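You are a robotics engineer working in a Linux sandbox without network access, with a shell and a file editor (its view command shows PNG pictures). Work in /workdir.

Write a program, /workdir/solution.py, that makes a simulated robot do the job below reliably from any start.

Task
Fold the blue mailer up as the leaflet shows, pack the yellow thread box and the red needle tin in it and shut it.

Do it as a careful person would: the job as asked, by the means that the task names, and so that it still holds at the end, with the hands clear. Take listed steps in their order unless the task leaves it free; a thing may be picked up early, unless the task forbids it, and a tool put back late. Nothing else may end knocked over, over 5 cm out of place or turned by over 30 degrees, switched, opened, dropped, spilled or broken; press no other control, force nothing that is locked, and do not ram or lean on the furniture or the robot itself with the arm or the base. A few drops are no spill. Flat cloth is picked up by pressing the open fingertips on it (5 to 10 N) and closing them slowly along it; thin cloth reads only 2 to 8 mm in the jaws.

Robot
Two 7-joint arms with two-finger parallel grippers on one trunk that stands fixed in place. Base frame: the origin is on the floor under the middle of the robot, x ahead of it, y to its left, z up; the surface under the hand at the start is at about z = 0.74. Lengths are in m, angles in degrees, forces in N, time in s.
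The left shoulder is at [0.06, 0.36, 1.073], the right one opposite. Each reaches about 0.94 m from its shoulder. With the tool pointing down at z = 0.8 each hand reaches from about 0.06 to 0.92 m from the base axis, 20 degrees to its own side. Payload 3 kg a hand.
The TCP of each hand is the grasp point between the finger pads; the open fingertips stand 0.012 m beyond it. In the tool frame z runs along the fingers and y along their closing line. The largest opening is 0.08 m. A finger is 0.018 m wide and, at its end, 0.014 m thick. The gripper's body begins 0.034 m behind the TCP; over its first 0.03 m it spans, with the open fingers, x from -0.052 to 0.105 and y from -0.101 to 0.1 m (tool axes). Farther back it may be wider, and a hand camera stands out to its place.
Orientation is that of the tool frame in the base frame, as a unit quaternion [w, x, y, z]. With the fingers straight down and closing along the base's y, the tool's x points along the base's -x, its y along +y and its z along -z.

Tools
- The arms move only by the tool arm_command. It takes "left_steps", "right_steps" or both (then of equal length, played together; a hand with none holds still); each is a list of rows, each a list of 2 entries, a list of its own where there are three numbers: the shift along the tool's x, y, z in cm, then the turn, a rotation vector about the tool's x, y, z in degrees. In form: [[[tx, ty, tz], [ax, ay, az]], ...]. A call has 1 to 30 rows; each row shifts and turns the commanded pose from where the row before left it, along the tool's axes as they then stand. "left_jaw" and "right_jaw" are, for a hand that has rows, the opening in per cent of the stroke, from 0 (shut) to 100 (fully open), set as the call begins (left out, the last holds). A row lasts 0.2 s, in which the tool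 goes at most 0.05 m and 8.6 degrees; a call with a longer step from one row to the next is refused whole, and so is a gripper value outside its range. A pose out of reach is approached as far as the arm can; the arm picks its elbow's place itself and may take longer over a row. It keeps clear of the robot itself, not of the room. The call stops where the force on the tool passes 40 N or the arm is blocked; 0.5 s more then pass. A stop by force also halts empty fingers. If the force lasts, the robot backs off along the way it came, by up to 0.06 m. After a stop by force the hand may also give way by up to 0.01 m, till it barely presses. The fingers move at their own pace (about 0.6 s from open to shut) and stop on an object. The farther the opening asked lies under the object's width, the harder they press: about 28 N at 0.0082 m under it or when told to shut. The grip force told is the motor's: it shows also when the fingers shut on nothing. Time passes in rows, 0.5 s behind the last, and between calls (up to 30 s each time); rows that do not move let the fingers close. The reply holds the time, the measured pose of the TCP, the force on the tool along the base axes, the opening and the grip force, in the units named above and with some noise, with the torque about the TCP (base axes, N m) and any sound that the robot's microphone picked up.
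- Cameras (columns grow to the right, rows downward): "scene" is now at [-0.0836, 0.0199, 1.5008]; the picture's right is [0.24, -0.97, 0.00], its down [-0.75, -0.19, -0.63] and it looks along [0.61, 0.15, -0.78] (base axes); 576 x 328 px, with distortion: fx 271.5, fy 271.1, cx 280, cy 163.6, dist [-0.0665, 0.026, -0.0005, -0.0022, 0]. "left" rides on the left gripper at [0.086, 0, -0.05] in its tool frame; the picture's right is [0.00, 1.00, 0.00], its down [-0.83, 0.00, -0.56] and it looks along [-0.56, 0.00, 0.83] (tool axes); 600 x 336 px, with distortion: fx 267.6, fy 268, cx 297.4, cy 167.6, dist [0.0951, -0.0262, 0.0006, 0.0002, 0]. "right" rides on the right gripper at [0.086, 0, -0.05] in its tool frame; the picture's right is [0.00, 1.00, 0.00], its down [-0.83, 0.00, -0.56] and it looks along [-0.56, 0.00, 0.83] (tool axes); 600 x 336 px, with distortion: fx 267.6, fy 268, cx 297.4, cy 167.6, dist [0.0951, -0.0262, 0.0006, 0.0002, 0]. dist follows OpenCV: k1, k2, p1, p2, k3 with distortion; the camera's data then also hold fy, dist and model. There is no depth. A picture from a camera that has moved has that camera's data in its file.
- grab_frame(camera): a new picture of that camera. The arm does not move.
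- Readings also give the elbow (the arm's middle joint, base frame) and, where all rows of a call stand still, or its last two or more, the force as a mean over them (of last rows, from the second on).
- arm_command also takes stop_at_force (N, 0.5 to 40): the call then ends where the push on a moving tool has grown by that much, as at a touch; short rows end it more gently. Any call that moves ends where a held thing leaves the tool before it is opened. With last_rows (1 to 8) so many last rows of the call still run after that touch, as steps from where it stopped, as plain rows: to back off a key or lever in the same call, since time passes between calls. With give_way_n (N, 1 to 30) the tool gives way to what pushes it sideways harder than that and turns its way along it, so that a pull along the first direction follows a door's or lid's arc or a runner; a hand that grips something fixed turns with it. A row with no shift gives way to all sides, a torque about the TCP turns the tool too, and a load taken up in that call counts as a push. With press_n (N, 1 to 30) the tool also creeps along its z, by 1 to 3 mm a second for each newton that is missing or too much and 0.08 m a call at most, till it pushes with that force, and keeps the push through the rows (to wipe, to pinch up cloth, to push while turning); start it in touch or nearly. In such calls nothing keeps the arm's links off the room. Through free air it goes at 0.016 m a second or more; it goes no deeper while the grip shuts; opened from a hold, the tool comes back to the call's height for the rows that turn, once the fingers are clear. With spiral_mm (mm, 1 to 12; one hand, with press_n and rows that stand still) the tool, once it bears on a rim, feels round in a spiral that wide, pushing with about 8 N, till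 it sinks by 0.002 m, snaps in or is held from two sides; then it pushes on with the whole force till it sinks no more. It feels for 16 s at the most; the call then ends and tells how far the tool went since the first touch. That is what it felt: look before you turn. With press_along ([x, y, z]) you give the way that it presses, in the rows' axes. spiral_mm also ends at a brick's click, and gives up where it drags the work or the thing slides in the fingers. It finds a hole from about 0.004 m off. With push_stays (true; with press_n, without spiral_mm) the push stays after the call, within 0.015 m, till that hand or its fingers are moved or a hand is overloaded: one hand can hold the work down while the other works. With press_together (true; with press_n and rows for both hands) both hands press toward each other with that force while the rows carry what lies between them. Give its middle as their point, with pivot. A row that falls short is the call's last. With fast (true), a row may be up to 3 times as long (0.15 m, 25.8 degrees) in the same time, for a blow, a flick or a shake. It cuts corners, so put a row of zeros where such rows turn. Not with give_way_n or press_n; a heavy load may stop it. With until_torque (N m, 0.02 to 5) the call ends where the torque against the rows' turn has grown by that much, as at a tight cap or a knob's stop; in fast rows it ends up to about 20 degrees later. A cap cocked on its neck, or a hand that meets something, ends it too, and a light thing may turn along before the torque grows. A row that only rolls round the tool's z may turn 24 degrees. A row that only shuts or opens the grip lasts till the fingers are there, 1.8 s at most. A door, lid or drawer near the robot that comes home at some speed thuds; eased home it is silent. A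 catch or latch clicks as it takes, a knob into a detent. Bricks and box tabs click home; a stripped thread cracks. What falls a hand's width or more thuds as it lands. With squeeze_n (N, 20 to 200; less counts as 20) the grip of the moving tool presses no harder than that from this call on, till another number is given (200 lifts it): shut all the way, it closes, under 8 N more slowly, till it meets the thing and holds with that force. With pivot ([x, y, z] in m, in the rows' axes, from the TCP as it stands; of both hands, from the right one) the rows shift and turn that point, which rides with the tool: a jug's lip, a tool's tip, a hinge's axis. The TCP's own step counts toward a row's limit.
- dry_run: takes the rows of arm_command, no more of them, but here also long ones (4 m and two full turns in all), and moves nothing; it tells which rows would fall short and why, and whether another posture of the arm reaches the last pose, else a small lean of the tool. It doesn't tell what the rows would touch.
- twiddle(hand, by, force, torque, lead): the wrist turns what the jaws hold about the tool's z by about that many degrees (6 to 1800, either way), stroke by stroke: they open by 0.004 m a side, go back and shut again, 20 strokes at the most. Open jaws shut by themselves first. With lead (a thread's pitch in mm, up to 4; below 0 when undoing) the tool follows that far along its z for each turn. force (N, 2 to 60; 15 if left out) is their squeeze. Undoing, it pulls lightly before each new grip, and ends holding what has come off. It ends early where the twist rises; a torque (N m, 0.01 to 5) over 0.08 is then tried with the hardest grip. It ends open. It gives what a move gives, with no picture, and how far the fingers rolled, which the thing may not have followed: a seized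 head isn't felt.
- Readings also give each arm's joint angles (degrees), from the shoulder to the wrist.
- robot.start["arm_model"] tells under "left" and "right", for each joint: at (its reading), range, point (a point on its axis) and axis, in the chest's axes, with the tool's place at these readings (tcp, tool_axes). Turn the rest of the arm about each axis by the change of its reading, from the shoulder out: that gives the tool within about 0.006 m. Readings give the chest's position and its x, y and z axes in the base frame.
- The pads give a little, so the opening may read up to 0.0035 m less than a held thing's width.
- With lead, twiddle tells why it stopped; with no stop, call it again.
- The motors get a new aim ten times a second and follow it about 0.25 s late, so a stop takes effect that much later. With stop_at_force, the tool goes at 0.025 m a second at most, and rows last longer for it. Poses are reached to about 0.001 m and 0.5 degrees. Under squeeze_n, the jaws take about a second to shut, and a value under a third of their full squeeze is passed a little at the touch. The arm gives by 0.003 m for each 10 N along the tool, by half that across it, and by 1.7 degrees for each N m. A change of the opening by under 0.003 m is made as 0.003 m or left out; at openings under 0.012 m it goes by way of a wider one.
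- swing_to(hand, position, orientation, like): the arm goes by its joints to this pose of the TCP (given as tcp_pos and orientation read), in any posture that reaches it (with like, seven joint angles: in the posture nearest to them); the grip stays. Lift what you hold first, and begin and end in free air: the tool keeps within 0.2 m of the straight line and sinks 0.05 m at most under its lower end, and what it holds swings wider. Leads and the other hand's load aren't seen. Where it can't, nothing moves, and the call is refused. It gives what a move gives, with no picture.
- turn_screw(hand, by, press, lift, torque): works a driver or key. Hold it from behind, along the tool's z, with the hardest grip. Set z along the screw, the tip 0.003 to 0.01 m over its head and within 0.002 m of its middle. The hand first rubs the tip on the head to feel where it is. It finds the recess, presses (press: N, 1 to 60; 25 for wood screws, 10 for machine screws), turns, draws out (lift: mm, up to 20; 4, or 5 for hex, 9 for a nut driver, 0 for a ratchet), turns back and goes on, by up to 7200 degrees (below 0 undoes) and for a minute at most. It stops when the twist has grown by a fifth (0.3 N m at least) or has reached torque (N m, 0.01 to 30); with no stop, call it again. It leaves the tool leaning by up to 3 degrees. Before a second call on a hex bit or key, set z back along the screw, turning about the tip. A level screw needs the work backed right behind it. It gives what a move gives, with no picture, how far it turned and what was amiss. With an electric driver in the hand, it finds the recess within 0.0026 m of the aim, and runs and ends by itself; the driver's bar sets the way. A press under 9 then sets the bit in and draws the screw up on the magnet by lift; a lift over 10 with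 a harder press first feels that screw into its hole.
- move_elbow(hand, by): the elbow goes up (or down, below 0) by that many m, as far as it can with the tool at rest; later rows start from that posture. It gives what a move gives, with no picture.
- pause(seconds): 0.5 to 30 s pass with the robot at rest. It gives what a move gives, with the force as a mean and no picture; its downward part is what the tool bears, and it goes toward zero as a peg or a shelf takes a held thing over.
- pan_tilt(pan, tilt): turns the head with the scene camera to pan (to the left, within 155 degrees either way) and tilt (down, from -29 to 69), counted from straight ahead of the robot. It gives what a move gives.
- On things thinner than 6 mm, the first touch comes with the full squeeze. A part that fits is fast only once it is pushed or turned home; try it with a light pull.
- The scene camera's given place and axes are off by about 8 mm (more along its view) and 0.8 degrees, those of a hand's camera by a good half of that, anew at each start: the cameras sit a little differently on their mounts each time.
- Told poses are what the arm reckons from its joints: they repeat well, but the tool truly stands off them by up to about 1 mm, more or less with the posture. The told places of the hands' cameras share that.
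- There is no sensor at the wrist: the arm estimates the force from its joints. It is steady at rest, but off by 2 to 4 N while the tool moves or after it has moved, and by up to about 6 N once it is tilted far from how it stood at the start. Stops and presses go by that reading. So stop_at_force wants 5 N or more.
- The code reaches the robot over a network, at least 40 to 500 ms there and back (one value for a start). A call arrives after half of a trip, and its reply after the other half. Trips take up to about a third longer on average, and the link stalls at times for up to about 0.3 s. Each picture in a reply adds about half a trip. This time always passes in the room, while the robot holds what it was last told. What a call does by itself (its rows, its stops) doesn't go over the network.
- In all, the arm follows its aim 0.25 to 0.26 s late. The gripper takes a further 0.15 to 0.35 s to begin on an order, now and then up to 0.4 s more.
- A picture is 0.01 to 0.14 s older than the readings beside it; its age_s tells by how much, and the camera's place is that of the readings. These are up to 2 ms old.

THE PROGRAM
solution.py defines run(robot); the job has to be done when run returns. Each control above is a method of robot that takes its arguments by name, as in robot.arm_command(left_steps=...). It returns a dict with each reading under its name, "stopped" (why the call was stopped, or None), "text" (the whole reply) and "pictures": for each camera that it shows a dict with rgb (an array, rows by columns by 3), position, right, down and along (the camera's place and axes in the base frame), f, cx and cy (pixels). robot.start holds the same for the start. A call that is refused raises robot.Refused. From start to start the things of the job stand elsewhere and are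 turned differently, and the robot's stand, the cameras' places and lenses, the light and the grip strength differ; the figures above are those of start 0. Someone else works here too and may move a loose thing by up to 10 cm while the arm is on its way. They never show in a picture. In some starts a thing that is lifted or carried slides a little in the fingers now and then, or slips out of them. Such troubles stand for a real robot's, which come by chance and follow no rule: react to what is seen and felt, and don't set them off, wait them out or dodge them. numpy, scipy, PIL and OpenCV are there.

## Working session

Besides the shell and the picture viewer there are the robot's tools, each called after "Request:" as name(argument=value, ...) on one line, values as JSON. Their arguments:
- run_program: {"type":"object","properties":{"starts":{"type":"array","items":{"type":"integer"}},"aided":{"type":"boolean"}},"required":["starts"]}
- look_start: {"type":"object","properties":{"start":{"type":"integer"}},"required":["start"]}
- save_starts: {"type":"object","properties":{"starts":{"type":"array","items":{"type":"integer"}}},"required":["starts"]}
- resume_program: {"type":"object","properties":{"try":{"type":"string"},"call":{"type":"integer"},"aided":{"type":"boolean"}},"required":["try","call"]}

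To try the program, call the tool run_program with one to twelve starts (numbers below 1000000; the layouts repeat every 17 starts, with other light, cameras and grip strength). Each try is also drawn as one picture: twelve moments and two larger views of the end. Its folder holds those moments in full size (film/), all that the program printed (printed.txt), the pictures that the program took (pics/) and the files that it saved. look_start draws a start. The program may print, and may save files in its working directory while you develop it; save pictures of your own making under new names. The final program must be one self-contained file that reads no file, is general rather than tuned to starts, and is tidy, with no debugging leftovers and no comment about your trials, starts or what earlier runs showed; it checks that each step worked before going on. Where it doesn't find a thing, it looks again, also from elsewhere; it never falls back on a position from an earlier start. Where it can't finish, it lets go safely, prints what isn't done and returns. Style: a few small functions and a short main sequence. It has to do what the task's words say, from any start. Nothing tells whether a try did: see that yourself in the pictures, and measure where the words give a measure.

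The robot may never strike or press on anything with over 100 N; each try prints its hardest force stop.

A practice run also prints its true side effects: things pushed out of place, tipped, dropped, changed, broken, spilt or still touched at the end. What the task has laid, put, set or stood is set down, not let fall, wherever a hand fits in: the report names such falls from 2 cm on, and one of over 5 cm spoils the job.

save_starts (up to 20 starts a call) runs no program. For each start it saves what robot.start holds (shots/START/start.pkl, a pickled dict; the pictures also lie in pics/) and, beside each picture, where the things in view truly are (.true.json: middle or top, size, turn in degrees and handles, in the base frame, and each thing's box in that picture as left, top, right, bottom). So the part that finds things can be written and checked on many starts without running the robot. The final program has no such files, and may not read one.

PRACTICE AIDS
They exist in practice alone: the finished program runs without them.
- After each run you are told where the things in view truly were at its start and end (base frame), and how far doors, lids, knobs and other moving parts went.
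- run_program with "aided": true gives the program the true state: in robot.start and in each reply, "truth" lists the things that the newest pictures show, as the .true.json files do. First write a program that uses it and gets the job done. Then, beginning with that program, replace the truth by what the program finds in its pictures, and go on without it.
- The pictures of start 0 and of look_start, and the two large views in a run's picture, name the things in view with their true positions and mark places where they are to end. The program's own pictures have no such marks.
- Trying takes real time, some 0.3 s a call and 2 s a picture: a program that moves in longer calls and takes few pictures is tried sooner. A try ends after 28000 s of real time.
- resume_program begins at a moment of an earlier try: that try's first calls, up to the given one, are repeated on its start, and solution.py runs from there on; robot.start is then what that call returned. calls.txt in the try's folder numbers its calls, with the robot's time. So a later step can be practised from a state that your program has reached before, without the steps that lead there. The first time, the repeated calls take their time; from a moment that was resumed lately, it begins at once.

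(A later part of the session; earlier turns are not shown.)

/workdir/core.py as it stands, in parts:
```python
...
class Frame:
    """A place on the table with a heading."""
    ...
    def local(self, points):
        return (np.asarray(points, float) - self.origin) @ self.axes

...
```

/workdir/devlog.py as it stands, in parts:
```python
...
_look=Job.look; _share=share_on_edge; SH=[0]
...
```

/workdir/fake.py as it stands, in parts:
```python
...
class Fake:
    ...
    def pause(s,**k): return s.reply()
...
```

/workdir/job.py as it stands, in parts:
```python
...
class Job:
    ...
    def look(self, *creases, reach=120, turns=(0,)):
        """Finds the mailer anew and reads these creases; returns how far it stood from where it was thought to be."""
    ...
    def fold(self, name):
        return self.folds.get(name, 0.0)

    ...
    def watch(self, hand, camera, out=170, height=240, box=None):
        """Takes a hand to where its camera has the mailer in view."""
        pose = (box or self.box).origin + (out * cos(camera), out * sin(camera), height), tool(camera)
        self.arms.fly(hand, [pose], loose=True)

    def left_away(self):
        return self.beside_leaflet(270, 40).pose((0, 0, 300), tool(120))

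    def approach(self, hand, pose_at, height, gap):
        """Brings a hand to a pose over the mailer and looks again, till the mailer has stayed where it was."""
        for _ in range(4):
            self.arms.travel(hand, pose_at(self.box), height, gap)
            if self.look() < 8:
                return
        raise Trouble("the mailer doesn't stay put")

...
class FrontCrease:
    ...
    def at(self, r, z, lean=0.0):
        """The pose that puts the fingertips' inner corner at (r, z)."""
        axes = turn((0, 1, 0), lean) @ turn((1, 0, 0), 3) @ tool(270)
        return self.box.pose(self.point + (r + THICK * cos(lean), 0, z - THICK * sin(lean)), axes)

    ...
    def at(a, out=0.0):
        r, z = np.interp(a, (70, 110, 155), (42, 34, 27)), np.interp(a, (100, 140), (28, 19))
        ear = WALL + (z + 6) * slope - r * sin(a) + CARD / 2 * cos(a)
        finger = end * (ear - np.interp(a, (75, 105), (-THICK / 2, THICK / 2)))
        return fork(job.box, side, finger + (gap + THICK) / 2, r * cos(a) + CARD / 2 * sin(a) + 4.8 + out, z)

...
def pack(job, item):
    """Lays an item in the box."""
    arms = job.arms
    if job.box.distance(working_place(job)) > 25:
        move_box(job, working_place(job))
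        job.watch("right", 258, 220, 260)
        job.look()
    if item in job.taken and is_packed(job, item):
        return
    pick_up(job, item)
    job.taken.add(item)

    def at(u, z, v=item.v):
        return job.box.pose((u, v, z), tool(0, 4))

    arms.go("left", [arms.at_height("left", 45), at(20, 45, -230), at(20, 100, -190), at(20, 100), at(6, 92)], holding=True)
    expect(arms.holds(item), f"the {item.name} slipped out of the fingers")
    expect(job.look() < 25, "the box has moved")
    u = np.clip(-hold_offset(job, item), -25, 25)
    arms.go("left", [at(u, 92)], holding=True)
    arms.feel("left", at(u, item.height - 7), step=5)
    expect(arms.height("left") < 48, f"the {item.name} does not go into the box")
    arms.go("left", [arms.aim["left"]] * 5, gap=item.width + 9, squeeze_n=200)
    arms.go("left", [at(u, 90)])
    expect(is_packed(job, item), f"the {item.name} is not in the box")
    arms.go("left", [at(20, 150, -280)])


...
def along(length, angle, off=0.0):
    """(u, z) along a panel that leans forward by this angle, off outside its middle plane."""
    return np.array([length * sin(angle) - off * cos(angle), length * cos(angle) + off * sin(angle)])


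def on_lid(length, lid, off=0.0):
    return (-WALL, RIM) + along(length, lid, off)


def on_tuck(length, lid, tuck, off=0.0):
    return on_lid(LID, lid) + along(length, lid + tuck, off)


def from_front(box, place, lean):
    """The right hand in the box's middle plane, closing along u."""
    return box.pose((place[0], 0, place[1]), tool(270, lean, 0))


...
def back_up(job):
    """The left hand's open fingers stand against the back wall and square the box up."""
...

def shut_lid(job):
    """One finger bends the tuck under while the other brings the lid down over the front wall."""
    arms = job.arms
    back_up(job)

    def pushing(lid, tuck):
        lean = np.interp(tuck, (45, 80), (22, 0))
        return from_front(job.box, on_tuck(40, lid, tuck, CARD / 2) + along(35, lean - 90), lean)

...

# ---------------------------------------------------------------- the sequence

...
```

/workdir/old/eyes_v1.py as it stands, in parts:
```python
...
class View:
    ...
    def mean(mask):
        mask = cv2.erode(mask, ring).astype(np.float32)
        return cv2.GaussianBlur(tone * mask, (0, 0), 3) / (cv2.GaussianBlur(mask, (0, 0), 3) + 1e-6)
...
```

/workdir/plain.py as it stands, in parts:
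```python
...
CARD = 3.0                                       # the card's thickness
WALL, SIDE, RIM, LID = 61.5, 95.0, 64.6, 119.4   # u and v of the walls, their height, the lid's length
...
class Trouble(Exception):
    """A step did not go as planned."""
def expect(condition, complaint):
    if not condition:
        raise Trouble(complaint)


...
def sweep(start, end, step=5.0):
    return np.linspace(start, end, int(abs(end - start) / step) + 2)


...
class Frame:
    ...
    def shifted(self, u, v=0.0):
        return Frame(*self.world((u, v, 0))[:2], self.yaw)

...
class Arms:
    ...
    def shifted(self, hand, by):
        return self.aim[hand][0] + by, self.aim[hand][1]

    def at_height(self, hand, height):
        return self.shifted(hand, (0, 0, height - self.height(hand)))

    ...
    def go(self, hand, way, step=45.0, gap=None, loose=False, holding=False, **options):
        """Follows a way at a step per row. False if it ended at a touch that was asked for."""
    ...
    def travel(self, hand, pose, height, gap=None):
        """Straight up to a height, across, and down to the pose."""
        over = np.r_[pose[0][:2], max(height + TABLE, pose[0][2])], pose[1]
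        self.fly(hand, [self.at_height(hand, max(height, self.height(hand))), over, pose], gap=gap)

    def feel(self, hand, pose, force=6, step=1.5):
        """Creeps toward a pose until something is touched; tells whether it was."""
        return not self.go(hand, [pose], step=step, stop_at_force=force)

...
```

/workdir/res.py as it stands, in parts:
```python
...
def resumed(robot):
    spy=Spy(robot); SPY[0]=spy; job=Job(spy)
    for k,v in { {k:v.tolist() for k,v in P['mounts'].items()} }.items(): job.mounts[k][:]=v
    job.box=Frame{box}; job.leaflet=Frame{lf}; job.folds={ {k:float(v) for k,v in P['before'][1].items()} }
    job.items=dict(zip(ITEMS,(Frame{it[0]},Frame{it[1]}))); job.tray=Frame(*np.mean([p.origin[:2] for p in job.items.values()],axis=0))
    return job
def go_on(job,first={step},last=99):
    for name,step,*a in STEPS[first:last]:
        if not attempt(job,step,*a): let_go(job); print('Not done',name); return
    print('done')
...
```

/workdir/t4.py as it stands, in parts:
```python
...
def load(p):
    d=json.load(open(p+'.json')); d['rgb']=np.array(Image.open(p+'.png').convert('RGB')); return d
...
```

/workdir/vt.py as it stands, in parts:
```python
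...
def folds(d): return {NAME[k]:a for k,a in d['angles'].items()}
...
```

```bash
cd /workdir
grep -E 'ITEM' runs/077_start108/log.txt | head -5; grep leaflet runs/077_start108/log.txt; ls runs | tail -20; grep -E 'ITEM|->|STOP' runs/079*/log.txt; sed -n 1,60p model.py
```

```text
 13 ITEM thread box (546,314,-0) true [ 3.1 -0.1 14. ] dyaw 0
 15 ITEM needle tin (555,230,7) true [-1.2 -4.7 13. ] dyaw -0
215 ITEM thread box (546,314,0) true [ 2.6 -0.2 14. ] dyaw -0
217 ITEM thread box (548,318,0) true [ 0.7 -4.3 14. ] dyaw -0
234 ITEM thread box (546,315,0) true [ 2.9 -0.5 14. ] dyaw -0
box (629,-210,1) true [ 1.4 -1.3  1. ] dyaw -0.1  leaflet (324,185) [0.322, 0.185, 0.873] share 1.00
077_start108
077_start109
077_start112
077_start114
077_start117
077_start118
078_start108
079_start108
080_start119
080_start120
080_start121
080_start122
080_start123
080_start124
080_start125
080_start127
080_start128
080_start130
080_start132
080_start133
  3 ITEM thread box (546,314,-0) true [ 2.6 -0.3 14. ] dyaw 0
  5 ITEM thread box (547,319,0) true [ 1.8 -5.1 14. ] dyaw -0
  -> 2.0
 16  554s L -3.8,38.9,20.2 f-0,-0,1 g45.8  STOP row 16 (left hand): changed by as much as was asked
 20 ITEM thread box (633,-40,-0) true [-0.5  2.8 13. ] dyaw 0
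 23 ITEM needle tin (553,230,8) true [-0.1 -5.1 13. ] dyaw -1
 25 ITEM needle tin (559,229,8) true [-5.5 -3.  13. ] dyaw -1
  -> -3.0
 36  599s L 3.3,-34.1,20.7 f2,-1,1 g51.4  STOP row 17 (left hand): changed by as much as was asked
 40 ITEM needle tin (632,31,-0) true [ 0.5  2.6 12. ] dyaw 0
"""Offline kinematic stand-in for the robot: IK, joint limits, clearances (dev only)."""
import numpy as np, pickle, cv2, functools
from scipy.spatial.transform import Rotation as Rot
from scipy.spatial import cKDTree
def dh(a,d,al,th):
    ca,sa,ct,st=np.cos(al),np.sin(al),np.cos(th),np.sin(th)
    return np.array([[ct,-st,0,a],[st*ca,ct*ca,-sa,-d*sa],[st*sa,ct*sa,ca,d*ca],[0,0,0,1]])
P=np.pi/2
DH=[(0,.333,0),(0,0,-P),(0,.316,P),(.0825,0,P),(-.0825,.384,-P),(0,0,P),(.088,0,P)]
LO=np.array([-164,-99,-164,6,-164,-33,-209.]);HI=np.array([164,99,164,174,164,179,119.])
def sgn(h): s=1 if h=='right' else -1; return np.array([s,1,s,-1,s,-1,s])
def frames(h,j):
    q=np.radians(np.array(j)*sgn(h)+[0,0,0,0,0,180,0])
    T=np.eye(4);T[:3,3]=[.06,.36 if h=='left' else -.36,.74];out=[]
    for (a,d,al),t in zip(DH,q): T=T@dh(a,d,al,t); out.append(T)
    out.append(T@dh(0,.207,0,np.pi)); return out
def ik(h,j,p,R,it=12):
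    j=np.array(j,float)
    j[2]*=.96
    for _ in range(it):
        F=frames(h,j);T=F[-1]
        e=np.r_[p-T[:3,3],0.3*cv2.Rodrigues(R@T[:3,:3].T)[0][:,0]]
        if np.linalg.norm(e)<2e-4: break
        G=np.array(F[:7]); J=(np.c_[np.cross(G[:,:3,2],T[:3,3]-G[:,:3,3]),0.3*G[:,:3,2]]*sgn(h)[:,None]).T
        for k in range(2):
            dq=np.degrees(J.T@np.linalg.solve(J@J.T+1e-4*np.eye(6),e))
            bad=((j+dq>HI)|(j+dq<[-164,-99,-164,27,-164,-33,-209]))
            if not bad.any(): break
            J[:,bad]=0
        dq*=min(1,10/max(1e-9,abs(dq).max()))
        j=np.clip(j+dq,LO,HI)
    return j,np.linalg.norm(e)
def line(a,b,r,n): return [(*(np.array(a)+(np.array(b)-a)*t),r) for t in np.linspace(0,1,n)]
LINKS={1:line([0,0,-.06],[0,0,.06],.065,3)+line([0,0,0],[0,-.2,0],.06,5),
 2:line([0,0,-.2],[0,0,-.06],.06,4)+line([.0825,0,0],[.0825,.06,0],.055,2),
 3:line([0,0,0],[0,0,.06],.055,2)+line([-.0825,.06,0],[-.0825,.12,0],.06,2),
 4:line([0,0,-.26],[0,0.02,-.2],.057,3)+line([0,.06,-.19],[0,.09,-.06],.035,6)+line([0,.05,0],[0,.08,0],.05,2),
 5:line([0,0,0],[0,0,.01],.05,1)+line([.088,-.01,0],[.088,.04,0],.047,3)+[(.044,0,0,.045)],
 6:line([0,0,.045],[0,0,.07],.044,2)}
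MIRRORED={k:np.array(S)*([1,1,-1,1] if k%2 else [1,-1,1,1]) for k,S in LINKS.items()}
def box(lo,hi,r):
    ax=[np.linspace(a+r,b-r,max(1,int(np.ceil((b-a-2*r)/(1.2*r)))+1)) for a,b in zip(lo,hi)]
    G=np.stack(np.meshgrid(*ax),-1).reshape(-1,3); return np.c_[G,np.full(len(G),r)]
BODY=np.vstack([box([-21,-101,-60],[21,101,-34],8),box([-21,-101,-112],[21,101,-50],18),box([-52,-17,-83],[-20,17,-48],5),box([-20,-90,-150],[20,90,-110],15),
   [(93,0,-66,20)],line([25,0,-92],[80,0,-70],8,6)])/1000
@functools.lru_cache(None)
def fingers(g):
    o=[]
    for s in (1,-1):
        for lo,hi in (([-9,0,-6],[9,14,12]),([-9,6,-16],[9,20,-6]),([-10,12,-34],[10,26,-16])):
            b=box(lo,hi,3); b[:,1]=s*(b[:,1]+g*500); o.append(b)
    return np.vstack(o)/1000
def spheres(h,j,g):
    F=frames(h,j);parts={}
    tf=lambda T,S:np.c_[np.array(S)[:,:3]@T[:3,:3].T+T[:3,3],np.array(S)[:,3]]
    parts['arm']=np.vstack([tf(F[k],S) for k,S in (LINKS if h=='right' else MIRRORED).items()]);parts['body']=tf(F[7],BODY);parts['fing']=tf(F[7],fingers(g))
    return parts
from scipy.spatial.distance import cdist
def gap(A,B):
    ca,cb=A[-1,:3],B[-1,:3]
```

```bash
cd /workdir && cp job.py old/job_080.py && python - <<'E'
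s=open('job.py').read()
old=s[s.index('    arms.go("left", [at(u, 92)], holding=True)\n'):s.index('    arms.go("left", [arms.aim["left"]] * 5, gap=item.width + 9')]
new='''    arms.go("left", [at(u, 92)], holding=True)
    expect(not arms.feel("left", at(u, 30), step=5), f"the {item.name} does not go into the box")
    arms.go("left", [at(u - 8, 28)], step=3, holding=True)
    arms.feel("left", at(u - 8, item.height - 7), step=3)
'''
s=s.replace(old,new)
s=s.replace('''    """Lays an item in the box."""''','''    """Lays an item in the box, toward the back wall so that the tuck has room in front of it."""''')
s=s.replace('''    arms.go("left", [at(u, 90)])
    expect(is_packed''','''    arms.go("left", [at(u - 8, 45), at(u, 90)])
    expect(is_packed''')
old=s[s.index('def shut_lid(job):'):s.index('# ---------------------------------------------------------------- the sequence')]
new='''def ridge(lid):
    """Where two fingertips hold the lid and the bent tuck between them."""
    return np.array([on_lid(LID - 38, lid, CARD / 2), on_tuck(38, lid, 119, CARD / 2)])


RIDGE_GAP = np.linalg.norm(np.subtract(*ridge(0)))


def on_top(box, lid, lean):
    """The right hand with its rear fingertip on the lid."""
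    return from_front(box, ridge(lid)[0] + along(RIDGE_GAP / 2, lean + 90), lean)


def tuck_in(job):
    """One finger bends the tuck under while the other brings the lid down over the front wall."""
    arms, first = job.arms, min(job.fold("lid"), 55)
    back_up(job)

    def pushing(lid, tuck):
        lean = np.interp(tuck, (45, 80), (22, 0))
        return from_front(job.box, on_tuck(40, max(lid, first), tuck, CARD / 2) + along(35, lean - 90), lean)

    astride = [from_front(job.box, ridge(lid).mean(0), lid - 30.5) for lid in sweep(max(30, first), 68, 4)]
    arms.travel("right", pushing(6, 42), 250, gap=70)
    arms.go("right", [pushing(*folds) for folds in ((10, 62), (15, 78), (21, 92), (27, 106))], step=5)
    arms.go("right", astride[:1] * 2, step=5, gap=RIDGE_GAP)
    arms.go("right", astride, step=7)
    arms.go("right", [on_top(job.box, 71, 29), on_top(job.box, 74, 21)], step=4)
    arms.go("left", [arms.shifted("left", job.box.axes @ (-60, 0, 60))])
    arms.go("right", [on_top(job.box, 78, 10), on_top(job.box, 85, 3)], step=4)


def shut_lid(job):
    """Gets the tuck in behind the front wall and presses the lid home."""
    arms = job.arms
    if job.fold("lid") < 72:
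        tuck_in(job)
    else:
        job.approach("right", lambda box: on_top(box, 60, 3), 200, RIDGE_GAP)
    if arms.feel("right", on_top(job.box, 96, 3), force=15):
        arms.feel("right", on_top(job.box, 96, 3), force=22)
    job.robot.pause(seconds=15)
    job.folds.update(lid=91, tuck=88)
    arms.go("right", [arms.at_height("right", 150)], step=15)
    arms.go("left", [job.left_away()])
    job.watch("right", 315, 150, 220)
    job.robot.pause(seconds=5)
    job.look("lid")
    expect(job.fold("lid") > 86, "the lid does not stay shut")


'''
s=s.replace(old,new)
open('job.py','w').write(s)
E
grep -n '== pack\|== shut_lid\|== crease' -A1 runs/080_start123/log.txt | head -20; grep -n -B3 '== pack thread' runs/080_start123/log.txt; grep -n -B3 '== shut_lid' runs/080_start122/log.txt
```

```text
192:== pack thread box
193-== pick_up thread box
--
213:== pack needle tin
214-== pick_up needle tin
--
237:== pack needle tin
238-== pick_up needle tin
--
290:== crease_tuck
291-294  629s R 38.4,124.4,280.2 f-2,-0,-1 g80.0  
--
305:== shut_lid
306-== back_up
--
342:== shut_lid
343-== back_up
--
376:== shut_lid
377-== back_up
189-198  442s R 38.4,95.5,109.8 f-0,-1,-2 g49.5  
190-199  445s R 44.9,214.2,260.2 f0,-2,-1 g49.5  
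191-202 LOOK (631,-72,180) moved 1.5 share 0.92 cpu 0.6 | true [-1.  0.  1.] dyaw 0.3 fe+=90 be-=90 be+=90 O-=90 T-=89 O+=90 T+=89 I+=90
192:== pack thread box
301-309  632s R 53.9,-0.1,278.5 f-0,-0,-2 g80.0  
302-310  635s R 113.0,-99.2,343.5 f0,1,-1 g80.0  
303-313 LOOK (669,-108,269) moved 2.8 share 0.86 cpu 0.8 tuck=57 lid=10 | true [ 0.3 -1.7  1. ] dyaw 0.8 F=90 B=91 Lid=6 Tuck=59 O-=90 T-=81 I-=98 T+=89 I+=91 W-=88 W+=90
304:== shut_lid
```

```bash
cd /workdir && python - <<'E'
s=open('job.py').read()
s=s.replace('''    arms, first = job.arms, min(job.fold("lid"), 55)
''','''    arms, first = job.arms, min(job.fold("lid"), 55) if job.fold("lid") > 25 else 0
''')
open('job.py','w').write(s)
E
cat > extra.py <<'E'
def run(robot):
    job=resumed(robot)
    go_on(job,8,14)
    go=job.arms.go; flag=[1]
    def sab(hand,way,**k):
        if flag[0] and k.get('step')==7:
            flag[0]=0; go(hand,way[:-3],**k); raise Trouble('sabotage')
        return go(hand,way,**k)
    job.arms.go=sab
    go_on(job,14,15)
    job.folds['lid']=80
    go_on(job,14,15)
E
python res.py 080_start123 202 8 extra.py
```

```text
(no output)
```

Request:
resume_program(try="080_start123", call=202, aided=true)

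```text
start 123: the program ran to its end; ended at 839 s after 183 calls; force stops 0; side effects: none; picture: runs/081_start123/film.png
truly, at the start (base frame, m): blue mailer middle [0.637, -0.314, 0.741], turned 69.0 degrees; yellow thread box middle [0.665, 0.167, 0.754], turned -112.0 degrees; blue mailer inside top [0.633, -0.313, 0.743], turned 69.0 degrees; red needle tin middle [0.58, 0.196, 0.753], turned -105.0 degrees; mailer leaflet middle [0.372, 0.085, 0.873], turned 90.0 degrees; posting tray middle [0.622, 0.182, 0.746], turned -109.0 degrees; blue mailer back wall middle [0.55, -0.28, 0.741], turned to -0.0 degrees (shut 90.0, open 0.0); blue mailer left back ear middle [0.507, -0.395, 0.741], turned to 0.0 degrees (shut 90.0, open 0.0); blue mailer lid middle [0.465, -0.247, 0.741], turned to -0.0 degrees (shut 90.0, open 0.0); blue mailer left lid wing middle [0.424, -0.349, 0.741], turned to 0.0 degrees (shut 90.0, open 0.0); blue mailer left outer wall middle [0.589, -0.435, 0.741], turned to 0.0 degrees (shut 90.0, open 0.0); blue mailer tuck flap middle [0.384, -0.215, 0.741], turned to -0.0 degrees (shut 90.0, open 0.0); blue mailer left wall top middle [0.577, -0.468, 0.741], turned to 0.0 degrees (shut 90.0, open 0.0); blue mailer right lid wing middle [0.505, -0.144, 0.741], turned to 0.0 degrees (shut 90.0, open 0.0); blue mailer right back ear middle [0.596, -0.167, 0.741], turned to 0.0 degrees (shut 90.0, open 0.0); blue mailer left inner wall middle [0.564, -0.5, 0.741], turned to 0.0 degrees (shut 90.0, open 0.0)
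truly, at the end (base frame, m): blue mailer right wall top middle [0.749, -0.164, 0.805], turned to 88.3 degrees (shut 90.0, open 0.0); blue mailer right lid wing middle [0.741, -0.164, 0.779], turned to 89.1 degrees (shut 90.0, open 0.0); blue mailer right inner wall middle [0.745, -0.164, 0.774], turned to 91.1 degrees (shut 90.0, open 0.0); blue mailer right outer wall middle [0.752, -0.164, 0.773], turned to 89.6 degrees (shut 90.0, open 0.0); blue mailer lid middle [0.654, -0.163, 0.802], turned to 91.1 degrees (shut 90.0, open 0.0); blue mailer front wall middle [0.653, -0.225, 0.773], turned to 89.3 degrees (shut 90.0, open 0.0); blue mailer tuck flap middle [0.653, -0.222, 0.772], turned to 88.5 degrees (shut 90.0, open 0.0); blue mailer back wall middle [0.655, -0.102, 0.773], turned to 91.1 degrees (shut 90.0, open 0.0); blue mailer left wall top middle [0.559, -0.162, 0.805], turned to 88.1 degrees (shut 90.0, open 0.0); blue mailer left lid wing middle [0.567, -0.162, 0.779], turned to 90.4 degrees (shut 90.0, open 0.0); blue mailer left inner wall middle [0.563, -0.162, 0.774], turned to 91.2 degrees (shut 90.0, open 0.0); blue mailer left outer wall middle [0.555, -0.162, 0.773], turned to 89.6 degrees (shut 90.0, open 0.0); posting tray middle [0.622, 0.182, 0.746], turned -109.0 degrees; mailer leaflet middle [0.372, 0.085, 0.873], turned 90.0 degrees
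truly, parts that move: blue mailer back wall turns from 90 (shut) to 0 (open) degrees: -0 at the start, -0 to 137.7 on the way, 91.1 at the end; blue mailer left back ear turns from 90 (shut) to 0 (open) degrees: 0 at the start, -0.4 to 154.1 on the way, 89.5 at the end; blue mailer lid turns from 90 (shut) to 0 (open) degrees: -0 at the start, -3 to 91.2 on the way, 91.1 at the end; blue mailer left lid wing turns from 90 (shut) to 0 (open) degrees: 0 at the start, -0.1 to 159.3 on the way, 90.4 at the end; blue mailer left outer wall turns from 90 (shut) to 0 (open) degrees: 0 at the start, -2.5 to 90.4 on the way, 89.6 at the end; blue mailer tuck flap turns from 90 (shut) to 0 (open) degrees: -0 at the start, -0 to 122.8 on the way, 88.5 at the end; blue mailer left wall top turns from 90 (shut) to 0 (open) degrees: 0 at the start, 0 to 95.2 on the way, 88.1 at the end; blue mailer right lid wing turns from 90 (shut) to 0 (open) degrees: 0 at the start, 0 to 155.1 on the way, 89.1 at the end
pack: the hand does not get down to the needle tin.
done
shut_lid: sabotage.
done
done
```

```bash
cd /workdir && cut -c1-210 runs/081_start123/log.txt | awk '/== pack/{p=1} /== fold_wing/{p=0} /== shut_lid/{p=1} p'; cat > inbox.py <<'E'
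import pickle,glob,sys,numpy as np
exec(open('core.py').read())
for d in sorted(glob.glob('runs/'+sys.argv[1]+'_start*')):
    fs=sorted(glob.glob(d+'/v*_look.pkl'))
    Y=[];R=[]
    for f in fs[-22:]:
        P=pickle.load(open(f,'rb')); T=P['things']
        if 'blue mailer' not in T: continue
        m=T['blue mailer']; fr=Frame(m['centre'][0]*1000,m['centre'][1]*1000,m['yaw']-90)
        for n,L in (('yellow thread box',Y),('red needle tin',R)):
            if n in T:
                p=fr.local(1000*np.array(T[n]['centre']))
                if abs(p[1])<90 and p[2]<20: L.append(f'{p[0]:.0f}')
    print(d[5:],'Y',' '.join(Y),'| R',' '.join(R))
E
python inbox.py 081
```

```text
== pack thread box
== pick_up thread box
== seek thread box
  1  448s L -33.6,-262.8,220.0 f1,-0,1 g79.8  
  2 ITEM thread box (663,162,68) true [ 5.1  0.4 14. ] dyaw 0
  3  450s L -32.7,-232.9,103.9 f1,0,1 g79.8  
  4 ITEM thread box (659,159,68) true [ 9.7 -2.2 14. ] dyaw 0
  5  452s L -28.2,-230.3,104.0 f1,1,1 g63.8  
  6  458s L -28.8,-230.2,14.4 f-0,1,3 g63.8  
  7  461s L -28.6,-230.3,14.3 f-0,1,3 g44.2  
  8  468s L 5.0,37.7,93.3 f2,1,-0 g44.2  
 11 LOOK (633,-71,179) moved 4.0 share 0.55 cpu 0.6 | true [0.9 1.1 1. ] dyaw 1.4 F=89 B=89 fe-=90 fe+=90 O-=90 T-=89 I-=90 O+=90 T+=89 I+=90
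== hold_offset thread box
  -> 3.0
 13  472s L -3.5,38.3,93.7 f3,-0,-0 g44.2  
 14  475s L -3.9,38.3,30.8 f1,0,3 g44.2  
 15  476s L -12.0,38.6,29.2 f0,1,1 g44.2  
 16  478s L -12.3,39.5,20.7 f1,-1,3 g44.2  STOP row 6 (left hand): changed by as much as was asked
 17  480s L -12.4,38.3,20.8 f1,-1,2 g55.3  
 18  482s L -2.1,36.7,89.6 f1,2,1 g55.3  
 19  483s L 10.9,17.7,149.6 f1,2,1 g80.0  
 20 ITEM thread box (641,-114,-1) true [-5.9  4.9 13. ] dyaw 0
 21  486s L 19.9,-280.9,149.9 f1,1,1 g80.0  
== pack needle tin
== pick_up needle tin
== seek needle tin
 22  489s L 61.6,-296.8,219.0 f-0,-0,4 g80.0  
 23 ITEM needle tin (575,198,73) true [-0.5 -5.6 13. ] dyaw 2
 24  492s L 66.0,-262.8,101.2 f-1,-1,4 g80.0  
 25 ITEM needle tin (577,195,75) true [ 1.4 -2.5 13. ] dyaw -0
 26  493s L 63.5,-260.0,100.9 f1,0,4 g70.0  
 27  499s L 62.8,-260.0,23.8 f2,2,3 g70.0  STOP row 23 (left hand): changed by as much as was asked
TROUBLE the hand does not get down to the needle tin
TROUBLE the hand does not get down to the needle tin
== start_over
== let_go
 28  501s L 63.1,-260.5,24.2 f0,1,4 g80.0  
 29  502s L 60.8,-264.8,83.5 f1,-0,2 g80.0  
 30  504s L 61.7,-264.4,259.7 f0,0,1 g80.0  
 31  507s R 42.9,215.3,260.1 f-0,-2,-1 g59.5  
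 32  509s R 42.2,215.4,321.1 f-1,-2,-1 g59.5  
 33  510s R 42.3,215.4,320.6 f-1,-2,-1 g59.5  
 34  511s move_elbow L 61.8,-264.3,259.5 f0,0,2 g80.0 j3 16  
 35  513s L -7.0,-195.5,300.3 f3,0,1 g80.0  
 36  514s R 25.3,218.6,279.8 f1,-1,-1 g59.5  
 37  515s move_elbow R 25.3,218.5,279.3 f0,-2,-1 g59.5 j3 -21  
 40 LOOK (631,-73,180) moved 3.7 share 0.93 cpu 3.0 lid=0 | true [-0.8 -0.9  1. ] dyaw 0.3 fe-=90 fe+=90 be+=90 O-=90 T-=89 I-=90 O+=90 T+=89 I+=90
== pack needle tin
== pick_up needle tin
== seek needle tin
 41  521s L 55.5,-297.6,220.0 f0,1,3 g80.0  
 42 ITEM needle tin (629,179,74) true [-0.8 -4.4 13. ] dyaw 0
 43  523s L 4.1,-248.7,101.9 f1,0,2 g80.0  
 44 ITEM needle tin (631,176,74) true [ 1.8 -1.2 13. ] dyaw -0
 45  525s L 1.2,-246.6,102.6 f1,0,0 g70.0  
 46  531s L 1.2,-246.9,12.5 f1,0,2 g70.0  
 47  534s L 1.3,-247.0,12.4 f1,0,2 g51.5  
 48  539s L 6.5,-33.5,92.7 f1,1,0 g51.5  
 51 LOOK (634,-70,179) moved 5.0 share 0.62 cpu 0.6 | true [2.2 1.7 1. ] dyaw 1.3 F=89 B=89 fe-=90 be-=90 O-=90 T-=89 I-=90 T+=89 I+=90
== hold_offset needle tin
  -> -6.0
 53  542s L 6.6,-34.0,92.3 f1,0,2 g51.5  
 54  546s L 5.5,-33.8,30.4 f1,2,3 g51.5  
 55  547s L -2.0,-33.7,27.8 f2,1,2 g51.5  
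 56  549s L -2.8,-33.3,20.8 f1,1,2 g51.5  STOP row 5 (left hand): changed by as much as was asked
 57  551s L -2.8,-33.2,21.1 f2,1,3 g61.5  
 58  552s L 6.3,-34.5,89.8 f3,-0,1 g61.5  
 59  554s L 10.7,-17.8,149.3 f-0,1,2 g80.0  
 60 ITEM needle tin (639,-36,-2) true [-4.3 -0.2 12. ] dyaw 1
 61  556s L 20.1,-280.7,148.7 f2,1,2 g80.0  
== shut_lid
== back_up
117  681s L -127.4,0.4,120.7 f-1,-1,2 g79.8  
120 LOOK (651,-158,270) moved 1.4 share 0.76 cpu 0.5 | true [-0.1  2.1  1. ] dyaw 0.5 F=90 B=91 Lid=8 Tuck=62 O-=90 T-=88 O+=90 T+=88 I+=91 W-=90 W+=88
121  684s swing_to L -127.0,1.7,120.9 f-2,-2,1 g79.8 j3 48  
122  685s swing_to L -126.8,1.6,120.7 f-1,-2,1 g79.8 j3 50  
123  686s swing_to L -126.8,1.7,120.9 f-1,-2,2 g79.8 j3 51  
124  689s L -78.2,-0.2,52.3 f-1,0,1 g79.8  
125  691s L -65.7,0.4,52.8 f-3,-2,2 g79.8  
126  694s R -52.5,-0.4,222.7 f-1,1,1 g69.5  
127  699s R -11.4,-0.7,144.1 f-1,-0,3 g69.8  
128  700s R -1.5,-0.2,136.4 f-2,-2,5 g41.5  
129  702s R 24.6,-0.9,100.2 f-2,-1,3 g41.3  
TROUBLE sabotage
== start_over
== let_go
130  703s L -67.2,0.1,52.8 f-2,-2,0 g79.8  STOP row 1 (right hand): the held thing left the tool
131  705s L -67.2,0.2,52.7 f-1,-2,0 g79.8  
132  707s L -108.6,0.1,96.9 f-0,-1,1 g79.8  
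133  709s L -108.5,0.6,259.3 f-0,-2,-0 g79.8  
134  711s R 25.2,-0.9,100.4 f-2,-1,2 g51.5  
135  712s R 51.3,-0.9,153.8 f-2,0,0 g51.5  
136  714s R 51.6,-1.5,260.8 f-2,0,0 g51.5  
137  716s move_elbow L -108.2,0.5,259.5 f-2,-1,1 g79.8 j3 21  
138  718s L -284.5,-9.6,300.2 f0,-1,1 g79.8  
139  722s R 218.7,-28.7,279.5 f-2,-1,-0 g51.5  
140  723s move_elbow R 218.3,-28.2,279.4 f-1,-1,-0 g51.5 j3 59  
143 LOOK (651,-164,270) moved 4.7 share 0.87 cpu 2.8 lid=34 | true [-0.2  1.3  1. ] dyaw 0.4 F=90 Lid=31 Tuck=71 O-=90 T-=88 I-=91 O+=90 T+=88 I+=91 W-=90 W+=88
== shut_lid
== back_up
144  729s L -127.6,-0.1,119.9 f0,-1,3 g79.8  
147 LOOK (650,-163,269) moved 1.2 share 0.75 cpu 0.5 | true [0.7 1.7 1. ] dyaw 0.6 F=90 B=91 Lid=31 Tuck=71 O-=90 T-=88 I-=91 O+=90 T+=88 I+=91 W-=90 W+=88
148  732s swing_to L -127.0,0.4,119.9 f-1,-1,0 g79.8 j3 48  
149  734s swing_to L -126.7,0.3,119.6 f-1,-2,0 g79.8 j3 50  
150  735s swing_to L -126.5,0.2,119.9 f-0,-1,2 g79.8 j3 51  
151  737s L -78.1,0.3,52.1 f-1,-1,1 g79.8  
152  739s L -65.3,-0.1,52.8 f-3,-2,2 g79.8  
153  743s R 10.7,-0.4,186.8 f-2,-1,0 g70.5  
154  747s R -3.2,0.8,133.9 f1,-2,2 g70.5  
155  748s R 3.4,0.8,131.9 f-0,-1,1 g39.8  
156  751s R 30.3,0.6,84.2 f-0,-1,4 g39.5  
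157  753s R 35.8,0.1,81.8 f-1,-1,4 g39.8  
158  754s L -126.8,-0.7,112.4 f-0,-0,2 g79.8  
159  756s R 39.6,0.4,72.9 f-2,-1,2 g42.3  
160  759s R 40.6,0.2,65.6 f-2,-2,3 g42.3  STOP row 11 (right hand): changed by as much as was asked
161  761s R 39.9,0.3,65.6 f0,-8,21 g42.3  
163  779s R 39.5,-0.0,149.7 f-2,-0,-2 g42.3  
164  781s L -289.6,-9.1,300.4 f1,-0,2 g79.8  
165  786s R 104.4,106.9,219.1 f-2,-1,-1 g42.3  
169 LOOK (653,-164,269) moved 2.8 share 0.92 cpu 0.8 lid=90 | true [-0.9  1.2  1. ] dyaw -0.2 F=89 B=91 Lid=89 Tuck=91 O-=90 T-=88 I-=91 O+=90 T+=88 I+=91 W-=90 W+=89
== shut_lid
170  799s R 27.9,0.0,104.9 f-2,-1,-1 g42.3  
173 LOOK (652,-165,270) moved 1.6 share 0.70 cpu 0.6 | true [-1.8  1.9  1. ] dyaw -0.6 F=89 B=91 Lid=89 Tuck=91 O-=90 T-=88 I-=91 O+=90 T+=88 I+=91 W-=90 W+=89
174  807s R 37.0,0.4,62.6 f-2,-1,0 g42.3  
175  809s R 37.0,0.4,61.9 f-2,-5,9 g42.3  
177  827s R 38.7,0.4,149.5 f-2,-1,-1 g42.3  
178  828s L -289.6,-10.1,300.2 f-1,-1,1 g79.8  
179  832s R 103.7,107.9,219.6 f-1,-1,-2 g42.3  
183 LOOK (653,-164,269) moved 1.5 share 0.91 cpu 0.7 lid=91 | F=89 B=91 Lid=91 Tuck=88 O-=90 T-=88 I-=91 O+=90 T+=88 I+=91 W-=90 W+=89
081_start123 Y -3 -3 -2 -3 -3 -3 -3 -3 -3 -3 -1 -1 -1 | R -3 -3 -3 -2 -11 -11 -10 -10 -8 -8 -6
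```

```bash
cd /workdir
cat core.py eyes.py job.py > solution.py && python -m pyflakes solution.py; awk 'length>135' solution.py | wc -l; timeout 550 python check.py 2>&1 | tail -25; cp solution.py old/solution_082.py
```

```text
0
survey       Lj4=36(s10,n1)[262,-257,281]
raise_walls/take_front_wall hands=9(s10,n3)[183,-349,56] [335,-439,43]
raise_walls  Rj4=35(s12,n1)[411,-444,44]
overfold_front hands=14(s0,n1)[230,-175,12] [265,-330,57]
roll_wall1/curl_flap Rleaf=19(s4,n2)[222,-236,87]
time 574.3999999999995
python3.13: No module named pyflakes
```

Request:
run_program(starts=[200,201,202,203,204,205,206,207,208,209,210,211])

```text
start 200: the program ran to its end; ended at 647 s after 322 calls; force stops 0; side effects: none; picture: runs/082_start200/film.png
truly, at the start (base frame, m): blue mailer middle [0.687, -0.242, 0.741], turned 97.0 degrees; yellow thread box middle [0.695, 0.163, 0.754], turned -163.0 degrees; blue mailer inside top [0.683, -0.243, 0.743], turned 97.0 degrees; red needle tin middle [0.665, 0.248, 0.753], turned -156.0 degrees; mailer leaflet middle [0.439, 0.125, 0.873], turned 91.0 degrees; posting tray middle [0.68, 0.206, 0.746], turned -160.0 degrees; blue mailer back wall middle [0.594, -0.254, 0.741], turned to -0.0 degrees (shut 90.0, open 0.0); blue mailer lid middle [0.504, -0.266, 0.741], turned to -0.0 degrees (shut 90.0, open 0.0); blue mailer left back ear middle [0.612, -0.375, 0.741], turned to 0.0 degrees (shut 90.0, open 0.0); blue mailer right back ear middle [0.58, -0.132, 0.741], turned to 0.0 degrees (shut 90.0, open 0.0); blue mailer left outer wall middle [0.703, -0.371, 0.741], turned to 0.0 degrees (shut 90.0, open 0.0); blue mailer right outer wall middle [0.67, -0.113, 0.741], turned to 0.0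 degrees (shut 90.0, open 0.0); blue mailer left lid wing middle [0.517, -0.375, 0.741], turned to 0.0 degrees (shut 90.0, open 0.0); blue mailer right lid wing middle [0.489, -0.156, 0.741], turned to 0.0 degrees (shut 90.0, open 0.0); blue mailer front wall middle [0.779, -0.23, 0.741], turned to 0.0 degrees (shut 90.0, open 0.0); blue mailer right inner wall middle [0.661, -0.045, 0.741], turned to 0.0 degrees (shut 90.0, open 0.0)
truly, at the end (base frame, m): blue mailer right wall top middle [0.793, -0.127, 0.805], turned to 88.1 degrees (shut 90.0, open 0.0); blue mailer right lid wing middle [0.785, -0.127, 0.779], turned to 89.1 degrees (shut 90.0, open 0.0); blue mailer right inner wall middle [0.789, -0.127, 0.774], turned to 91.3 degrees (shut 90.0, open 0.0); blue mailer right outer wall middle [0.796, -0.127, 0.773], turned to 89.6 degrees (shut 90.0, open 0.0); blue mailer lid middle [0.697, -0.126, 0.802], turned to 91.1 degrees (shut 90.0, open 0.0); blue mailer front wall middle [0.697, -0.189, 0.773], turned to 89.3 degrees (shut 90.0, open 0.0); blue mailer tuck flap middle [0.697, -0.186, 0.772], turned to 88.5 degrees (shut 90.0, open 0.0); blue mailer back wall middle [0.698, -0.066, 0.773], turned to 91.1 degrees (shut 90.0, open 0.0); blue mailer left wall top middle [0.602, -0.126, 0.805], turned to 87.0 degrees (shut 90.0, open 0.0); blue mailer left inner wall middle [0.606, -0.126, 0.774], turned to 92.4 degrees (shut 90.0, open 0.0); blue mailer left outer wall middle [0.599, -0.126, 0.773], turned to 89.6 degrees (shut 90.0, open 0.0); posting tray middle [0.68, 0.206, 0.746], turned -160.0 degrees; mailer leaflet middle [0.439, 0.125, 0.873], turned 91.0 degrees
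truly, parts that move: blue mailer back wall turns from 90 (shut) to 0 (open) degrees: -0 at the start, -0 to 137.3 on the way, 91.1 at the end; blue mailer lid turns from 90 (shut) to 0 (open) degrees: -0 at the start, -3.3 to 91.2 on the way, 91.1 at the end; blue mailer left back ear turns from 90 (shut) to 0 (open) degrees: 0 at the start, -0.2 to 152.9 on the way, 89.5 at the end; blue mailer right back ear turns from 90 (shut) to 0 (open) degrees: 0 at the start, 0 to 145.2 on the way, 89.6 at the end; blue mailer left outer wall turns from 90 (shut) to 0 (open) degrees: 0 at the start, -2.3 to 90.4 on the way, 89.6 at the end; blue mailer right outer wall turns from 90 (shut) to 0 (open) degrees: 0 at the start, -1.9 to 90.4 on the way, 89.6 at the end; blue mailer left lid wing turns from 90 (shut) to 0 (open) degrees: 0 at the start, -1.1 to 154.2 on the way, 89.1 at the end; blue mailer right lid wing turns from 90 (shut) to 0 (open) degrees: 0 at the start, 0 to 155 on the way, 89.1 at the end
The mailer is folded, packed and shut.

start 201: the program ran to its end; ended at 700 s after 343 calls; force stops 0; side effects: none; picture: runs/082_start201/film.png
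truly, at the start (base frame, m): blue mailer middle [0.654, -0.115, 0.741], turned 96.0 degrees; yellow thread box middle [0.635, 0.322, 0.754], turned -177.0 degrees; blue mailer inside top [0.65, -0.115, 0.743], turned 96.0 degrees; red needle tin middle [0.626, 0.412, 0.753], turned -170.0 degrees; posting tray middle [0.631, 0.367, 0.746], turned -174.0 degrees; mailer leaflet middle [0.367, 0.279, 0.873], turned 90.0 degrees; blue mailer left back ear middle [0.575, -0.246, 0.741], turned to 0.0 degrees (shut 90.0, open 0.0); blue mailer left outer wall middle [0.667, -0.244, 0.741], turned to 0.0 degrees (shut 90.0, open 0.0); blue mailer left wall top middle [0.671, -0.279, 0.741], turned to 0.0 degrees (shut 90.0, open 0.0); blue mailer back wall middle [0.561, -0.125, 0.741], turned to -0.0 degrees (shut 90.0, open 0.0); blue mailer left inner wall middle [0.675, -0.313, 0.741], turned to 0.0 degrees (shut 90.0, open 0.0); blue mailer left front ear middle [0.758, -0.227, 0.741], turned to -0.0 degrees (shut 90.0, open 0.0); blue mailer left lid wing middle [0.481, -0.244, 0.741], turned to 0.0 degrees (shut 90.0, open 0.0); blue mailer front wall middle [0.746, -0.105, 0.741], turned to 0.0 degrees (shut 90.0, open 0.0); blue mailer lid middle [0.47, -0.134, 0.741], turned to -0.0 degrees (shut 90.0, open 0.0); blue mailer right inner wall middle [0.633, 0.083, 0.741], turned to 0.0 degrees (shut 90.0, open 0.0)
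truly, at the end (base frame, m): blue mailer right wall top middle [0.742, -0.117, 0.805], turned to 88.4 degrees (shut 90.0, open 0.0); blue mailer right lid wing middle [0.734, -0.117, 0.779], turned to 89.1 degrees (shut 90.0, open 0.0); blue mailer right inner wall middle [0.738, -0.117, 0.774], turned to 91.0 degrees (shut 90.0, open 0.0); blue mailer right outer wall middle [0.745, -0.118, 0.773], turned to 89.6 degrees (shut 90.0, open 0.0); blue mailer lid middle [0.647, -0.115, 0.802], turned to 91.5 degrees (shut 90.0, open 0.0); blue mailer front wall middle [0.646, -0.177, 0.773], turned to 89.4 degrees (shut 90.0, open 0.0); blue mailer tuck flap middle [0.646, -0.174, 0.772], turned to 88.1 degrees (shut 90.0, open 0.0); blue mailer back wall middle [0.648, -0.055, 0.773], turned to 90.7 degrees (shut 90.0, open 0.0); blue mailer left wall top middle [0.552, -0.114, 0.805], turned to 85.5 degrees (shut 90.0, open 0.0); blue mailer left inner wall middle [0.556, -0.114, 0.774], turned to 93.8 degrees (shut 90.0, open 0.0); blue mailer left outer wall middle [0.548, -0.114, 0.773], turned to 89.6 degrees (shut 90.0, open 0.0); posting tray middle [0.631, 0.367, 0.746], turned -174.0 degrees; mailer leaflet middle [0.367, 0.279, 0.873], turned 90.0 degrees
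truly, parts that move: blue mailer left back ear turns from 90 (shut) to 0 (open) degrees: 0 at the start, -0.2 to 155.1 on the way, 89.5 at the end; blue mailer left outer wall turns from 90 (shut) to 0 (open) degrees: 0 at the start, -2.5 to 90.4 on the way, 89.6 at the end; blue mailer left wall top turns from 90 (shut) to 0 (open) degrees: 0 at the start, 0 to 97.7 on the way, 85.5 at the end; blue mailer back wall turns from 90 (shut) to 0 (open) degrees: -0 at the start, -0 to 137.5 on the way, 90.7 at the end; blue mailer left inner wall turns from 90 (shut) to 0 (open) degrees: 0 at the start, 0 to 111 on the way, 93.8 at the end; blue mailer left front ear turns from 90 (shut) to 0 (open) degrees: -0 at the start, -20.5 to 147 on the way, 89.5 at the end; blue mailer left lid wing turns from 90 (shut) to 0 (open) degrees: 0 at the start, -0.1 to 157.3 on the way, 89.1 at the end; blue mailer front wall turns from 90 (shut) to 0 (open) degrees: 0 at the start, -17.5 to 145.2 on the way, 89.4 at the end
pack: the hand does not get down to the needle tin.
The mailer is folded, packed and shut.

start 202: the program ran to its end; ended at 651 s after 324 calls; force stops 0; side effects: needle tin was dropped, not set down; red needle tin was let fall 6 cm into its place; picture: runs/082_start202/film.png
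truly, at the start (base frame, m): blue mailer middle [0.602, -0.197, 0.741], turned 99.0 degrees; yellow thread box middle [0.534, 0.206, 0.754], turned 72.0 degrees; blue mailer inside top [0.598, -0.198, 0.743], turned 99.0 degrees; red needle tin middle [0.62, 0.182, 0.753], turned 79.0 degrees; posting tray middle [0.577, 0.194, 0.746], turned 75.0 degrees; mailer leaflet middle [0.341, 0.179, 0.873], turned 90.0 degrees; blue mailer left outer wall middle [0.623, -0.325, 0.741], turned to 0.0 degrees (shut 90.0, open 0.0); blue mailer left back ear middle [0.531, -0.333, 0.741], turned to 0.0 degrees (shut 90.0, open 0.0); blue mailer right inner wall middle [0.569, 0.0, 0.741], turned to 0.0 degrees (shut 90.0, open 0.0); blue mailer back wall middle [0.51, -0.212, 0.741], turned to -0.0 degrees (shut 90.0, open 0.0); blue mailer left wall top middle [0.629, -0.36, 0.741], turned to 0.0 degrees (shut 90.0, open 0.0); blue mailer left front ear middle [0.712, -0.303, 0.741], turned to -0.0 degrees (shut 90.0, open 0.0); blue mailer left inner wall middle [0.634, -0.393, 0.741], turned to 0.0 degrees (shut 90.0, open 0.0); blue mailer front wall middle [0.693, -0.182, 0.741], turned to 0.0 degrees (shut 90.0, open 0.0); blue mailer right wall top middle [0.575, -0.034, 0.741], turned to 0.0 degrees (shut 90.0, open 0.0); blue mailer left lid wing middle [0.437, -0.336, 0.741], turned to 0.0 degrees (shut 90.0, open 0.0)
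truly, at the end (base frame, m): blue mailer middle [0.622, -0.11, 0.741], turned -1.0 degrees; blue mailer right wall top middle [0.717, -0.113, 0.805], turned to 88.0 degrees (shut 90.0, open 0.0); blue mailer right lid wing middle [0.709, -0.113, 0.781], turned to 89.3 degrees (shut 90.0, open 0.0); blue mailer right outer wall middle [0.721, -0.113, 0.773], turned to 89.6 degrees (shut 90.0, open 0.0); blue mailer right inner wall middle [0.713, -0.113, 0.774], turned to 91.3 degrees (shut 90.0, open 0.0); blue mailer lid middle [0.622, -0.109, 0.805], turned to 89.2 degrees (shut 90.0, open 0.0); blue mailer tuck flap middle [0.621, -0.169, 0.776], turned to 90.4 degrees (shut 90.0, open 0.0); blue mailer front wall middle [0.62, -0.172, 0.773], turned to 89.6 degrees (shut 90.0, open 0.0); blue mailer back wall middle [0.624, -0.049, 0.773], turned to 90.7 degrees (shut 90.0, open 0.0); blue mailer left wall top middle [0.527, -0.108, 0.805], turned to 88.4 degrees (shut 90.0, open 0.0); blue mailer left lid wing middle [0.535, -0.108, 0.781], turned to 89.3 degrees (shut 90.0, open 0.0); blue mailer left inner wall middle [0.531, -0.108, 0.774], turned to 91.0 degrees (shut 90.0, open 0.0); blue mailer left outer wall middle [0.524, -0.108, 0.773], turned to 89.6 degrees (shut 90.0, open 0.0); posting tray middle [0.577, 0.194, 0.746], turned 75.0 degrees; mailer leaflet middle [0.341, 0.179, 0.873], turned 90.0 degrees
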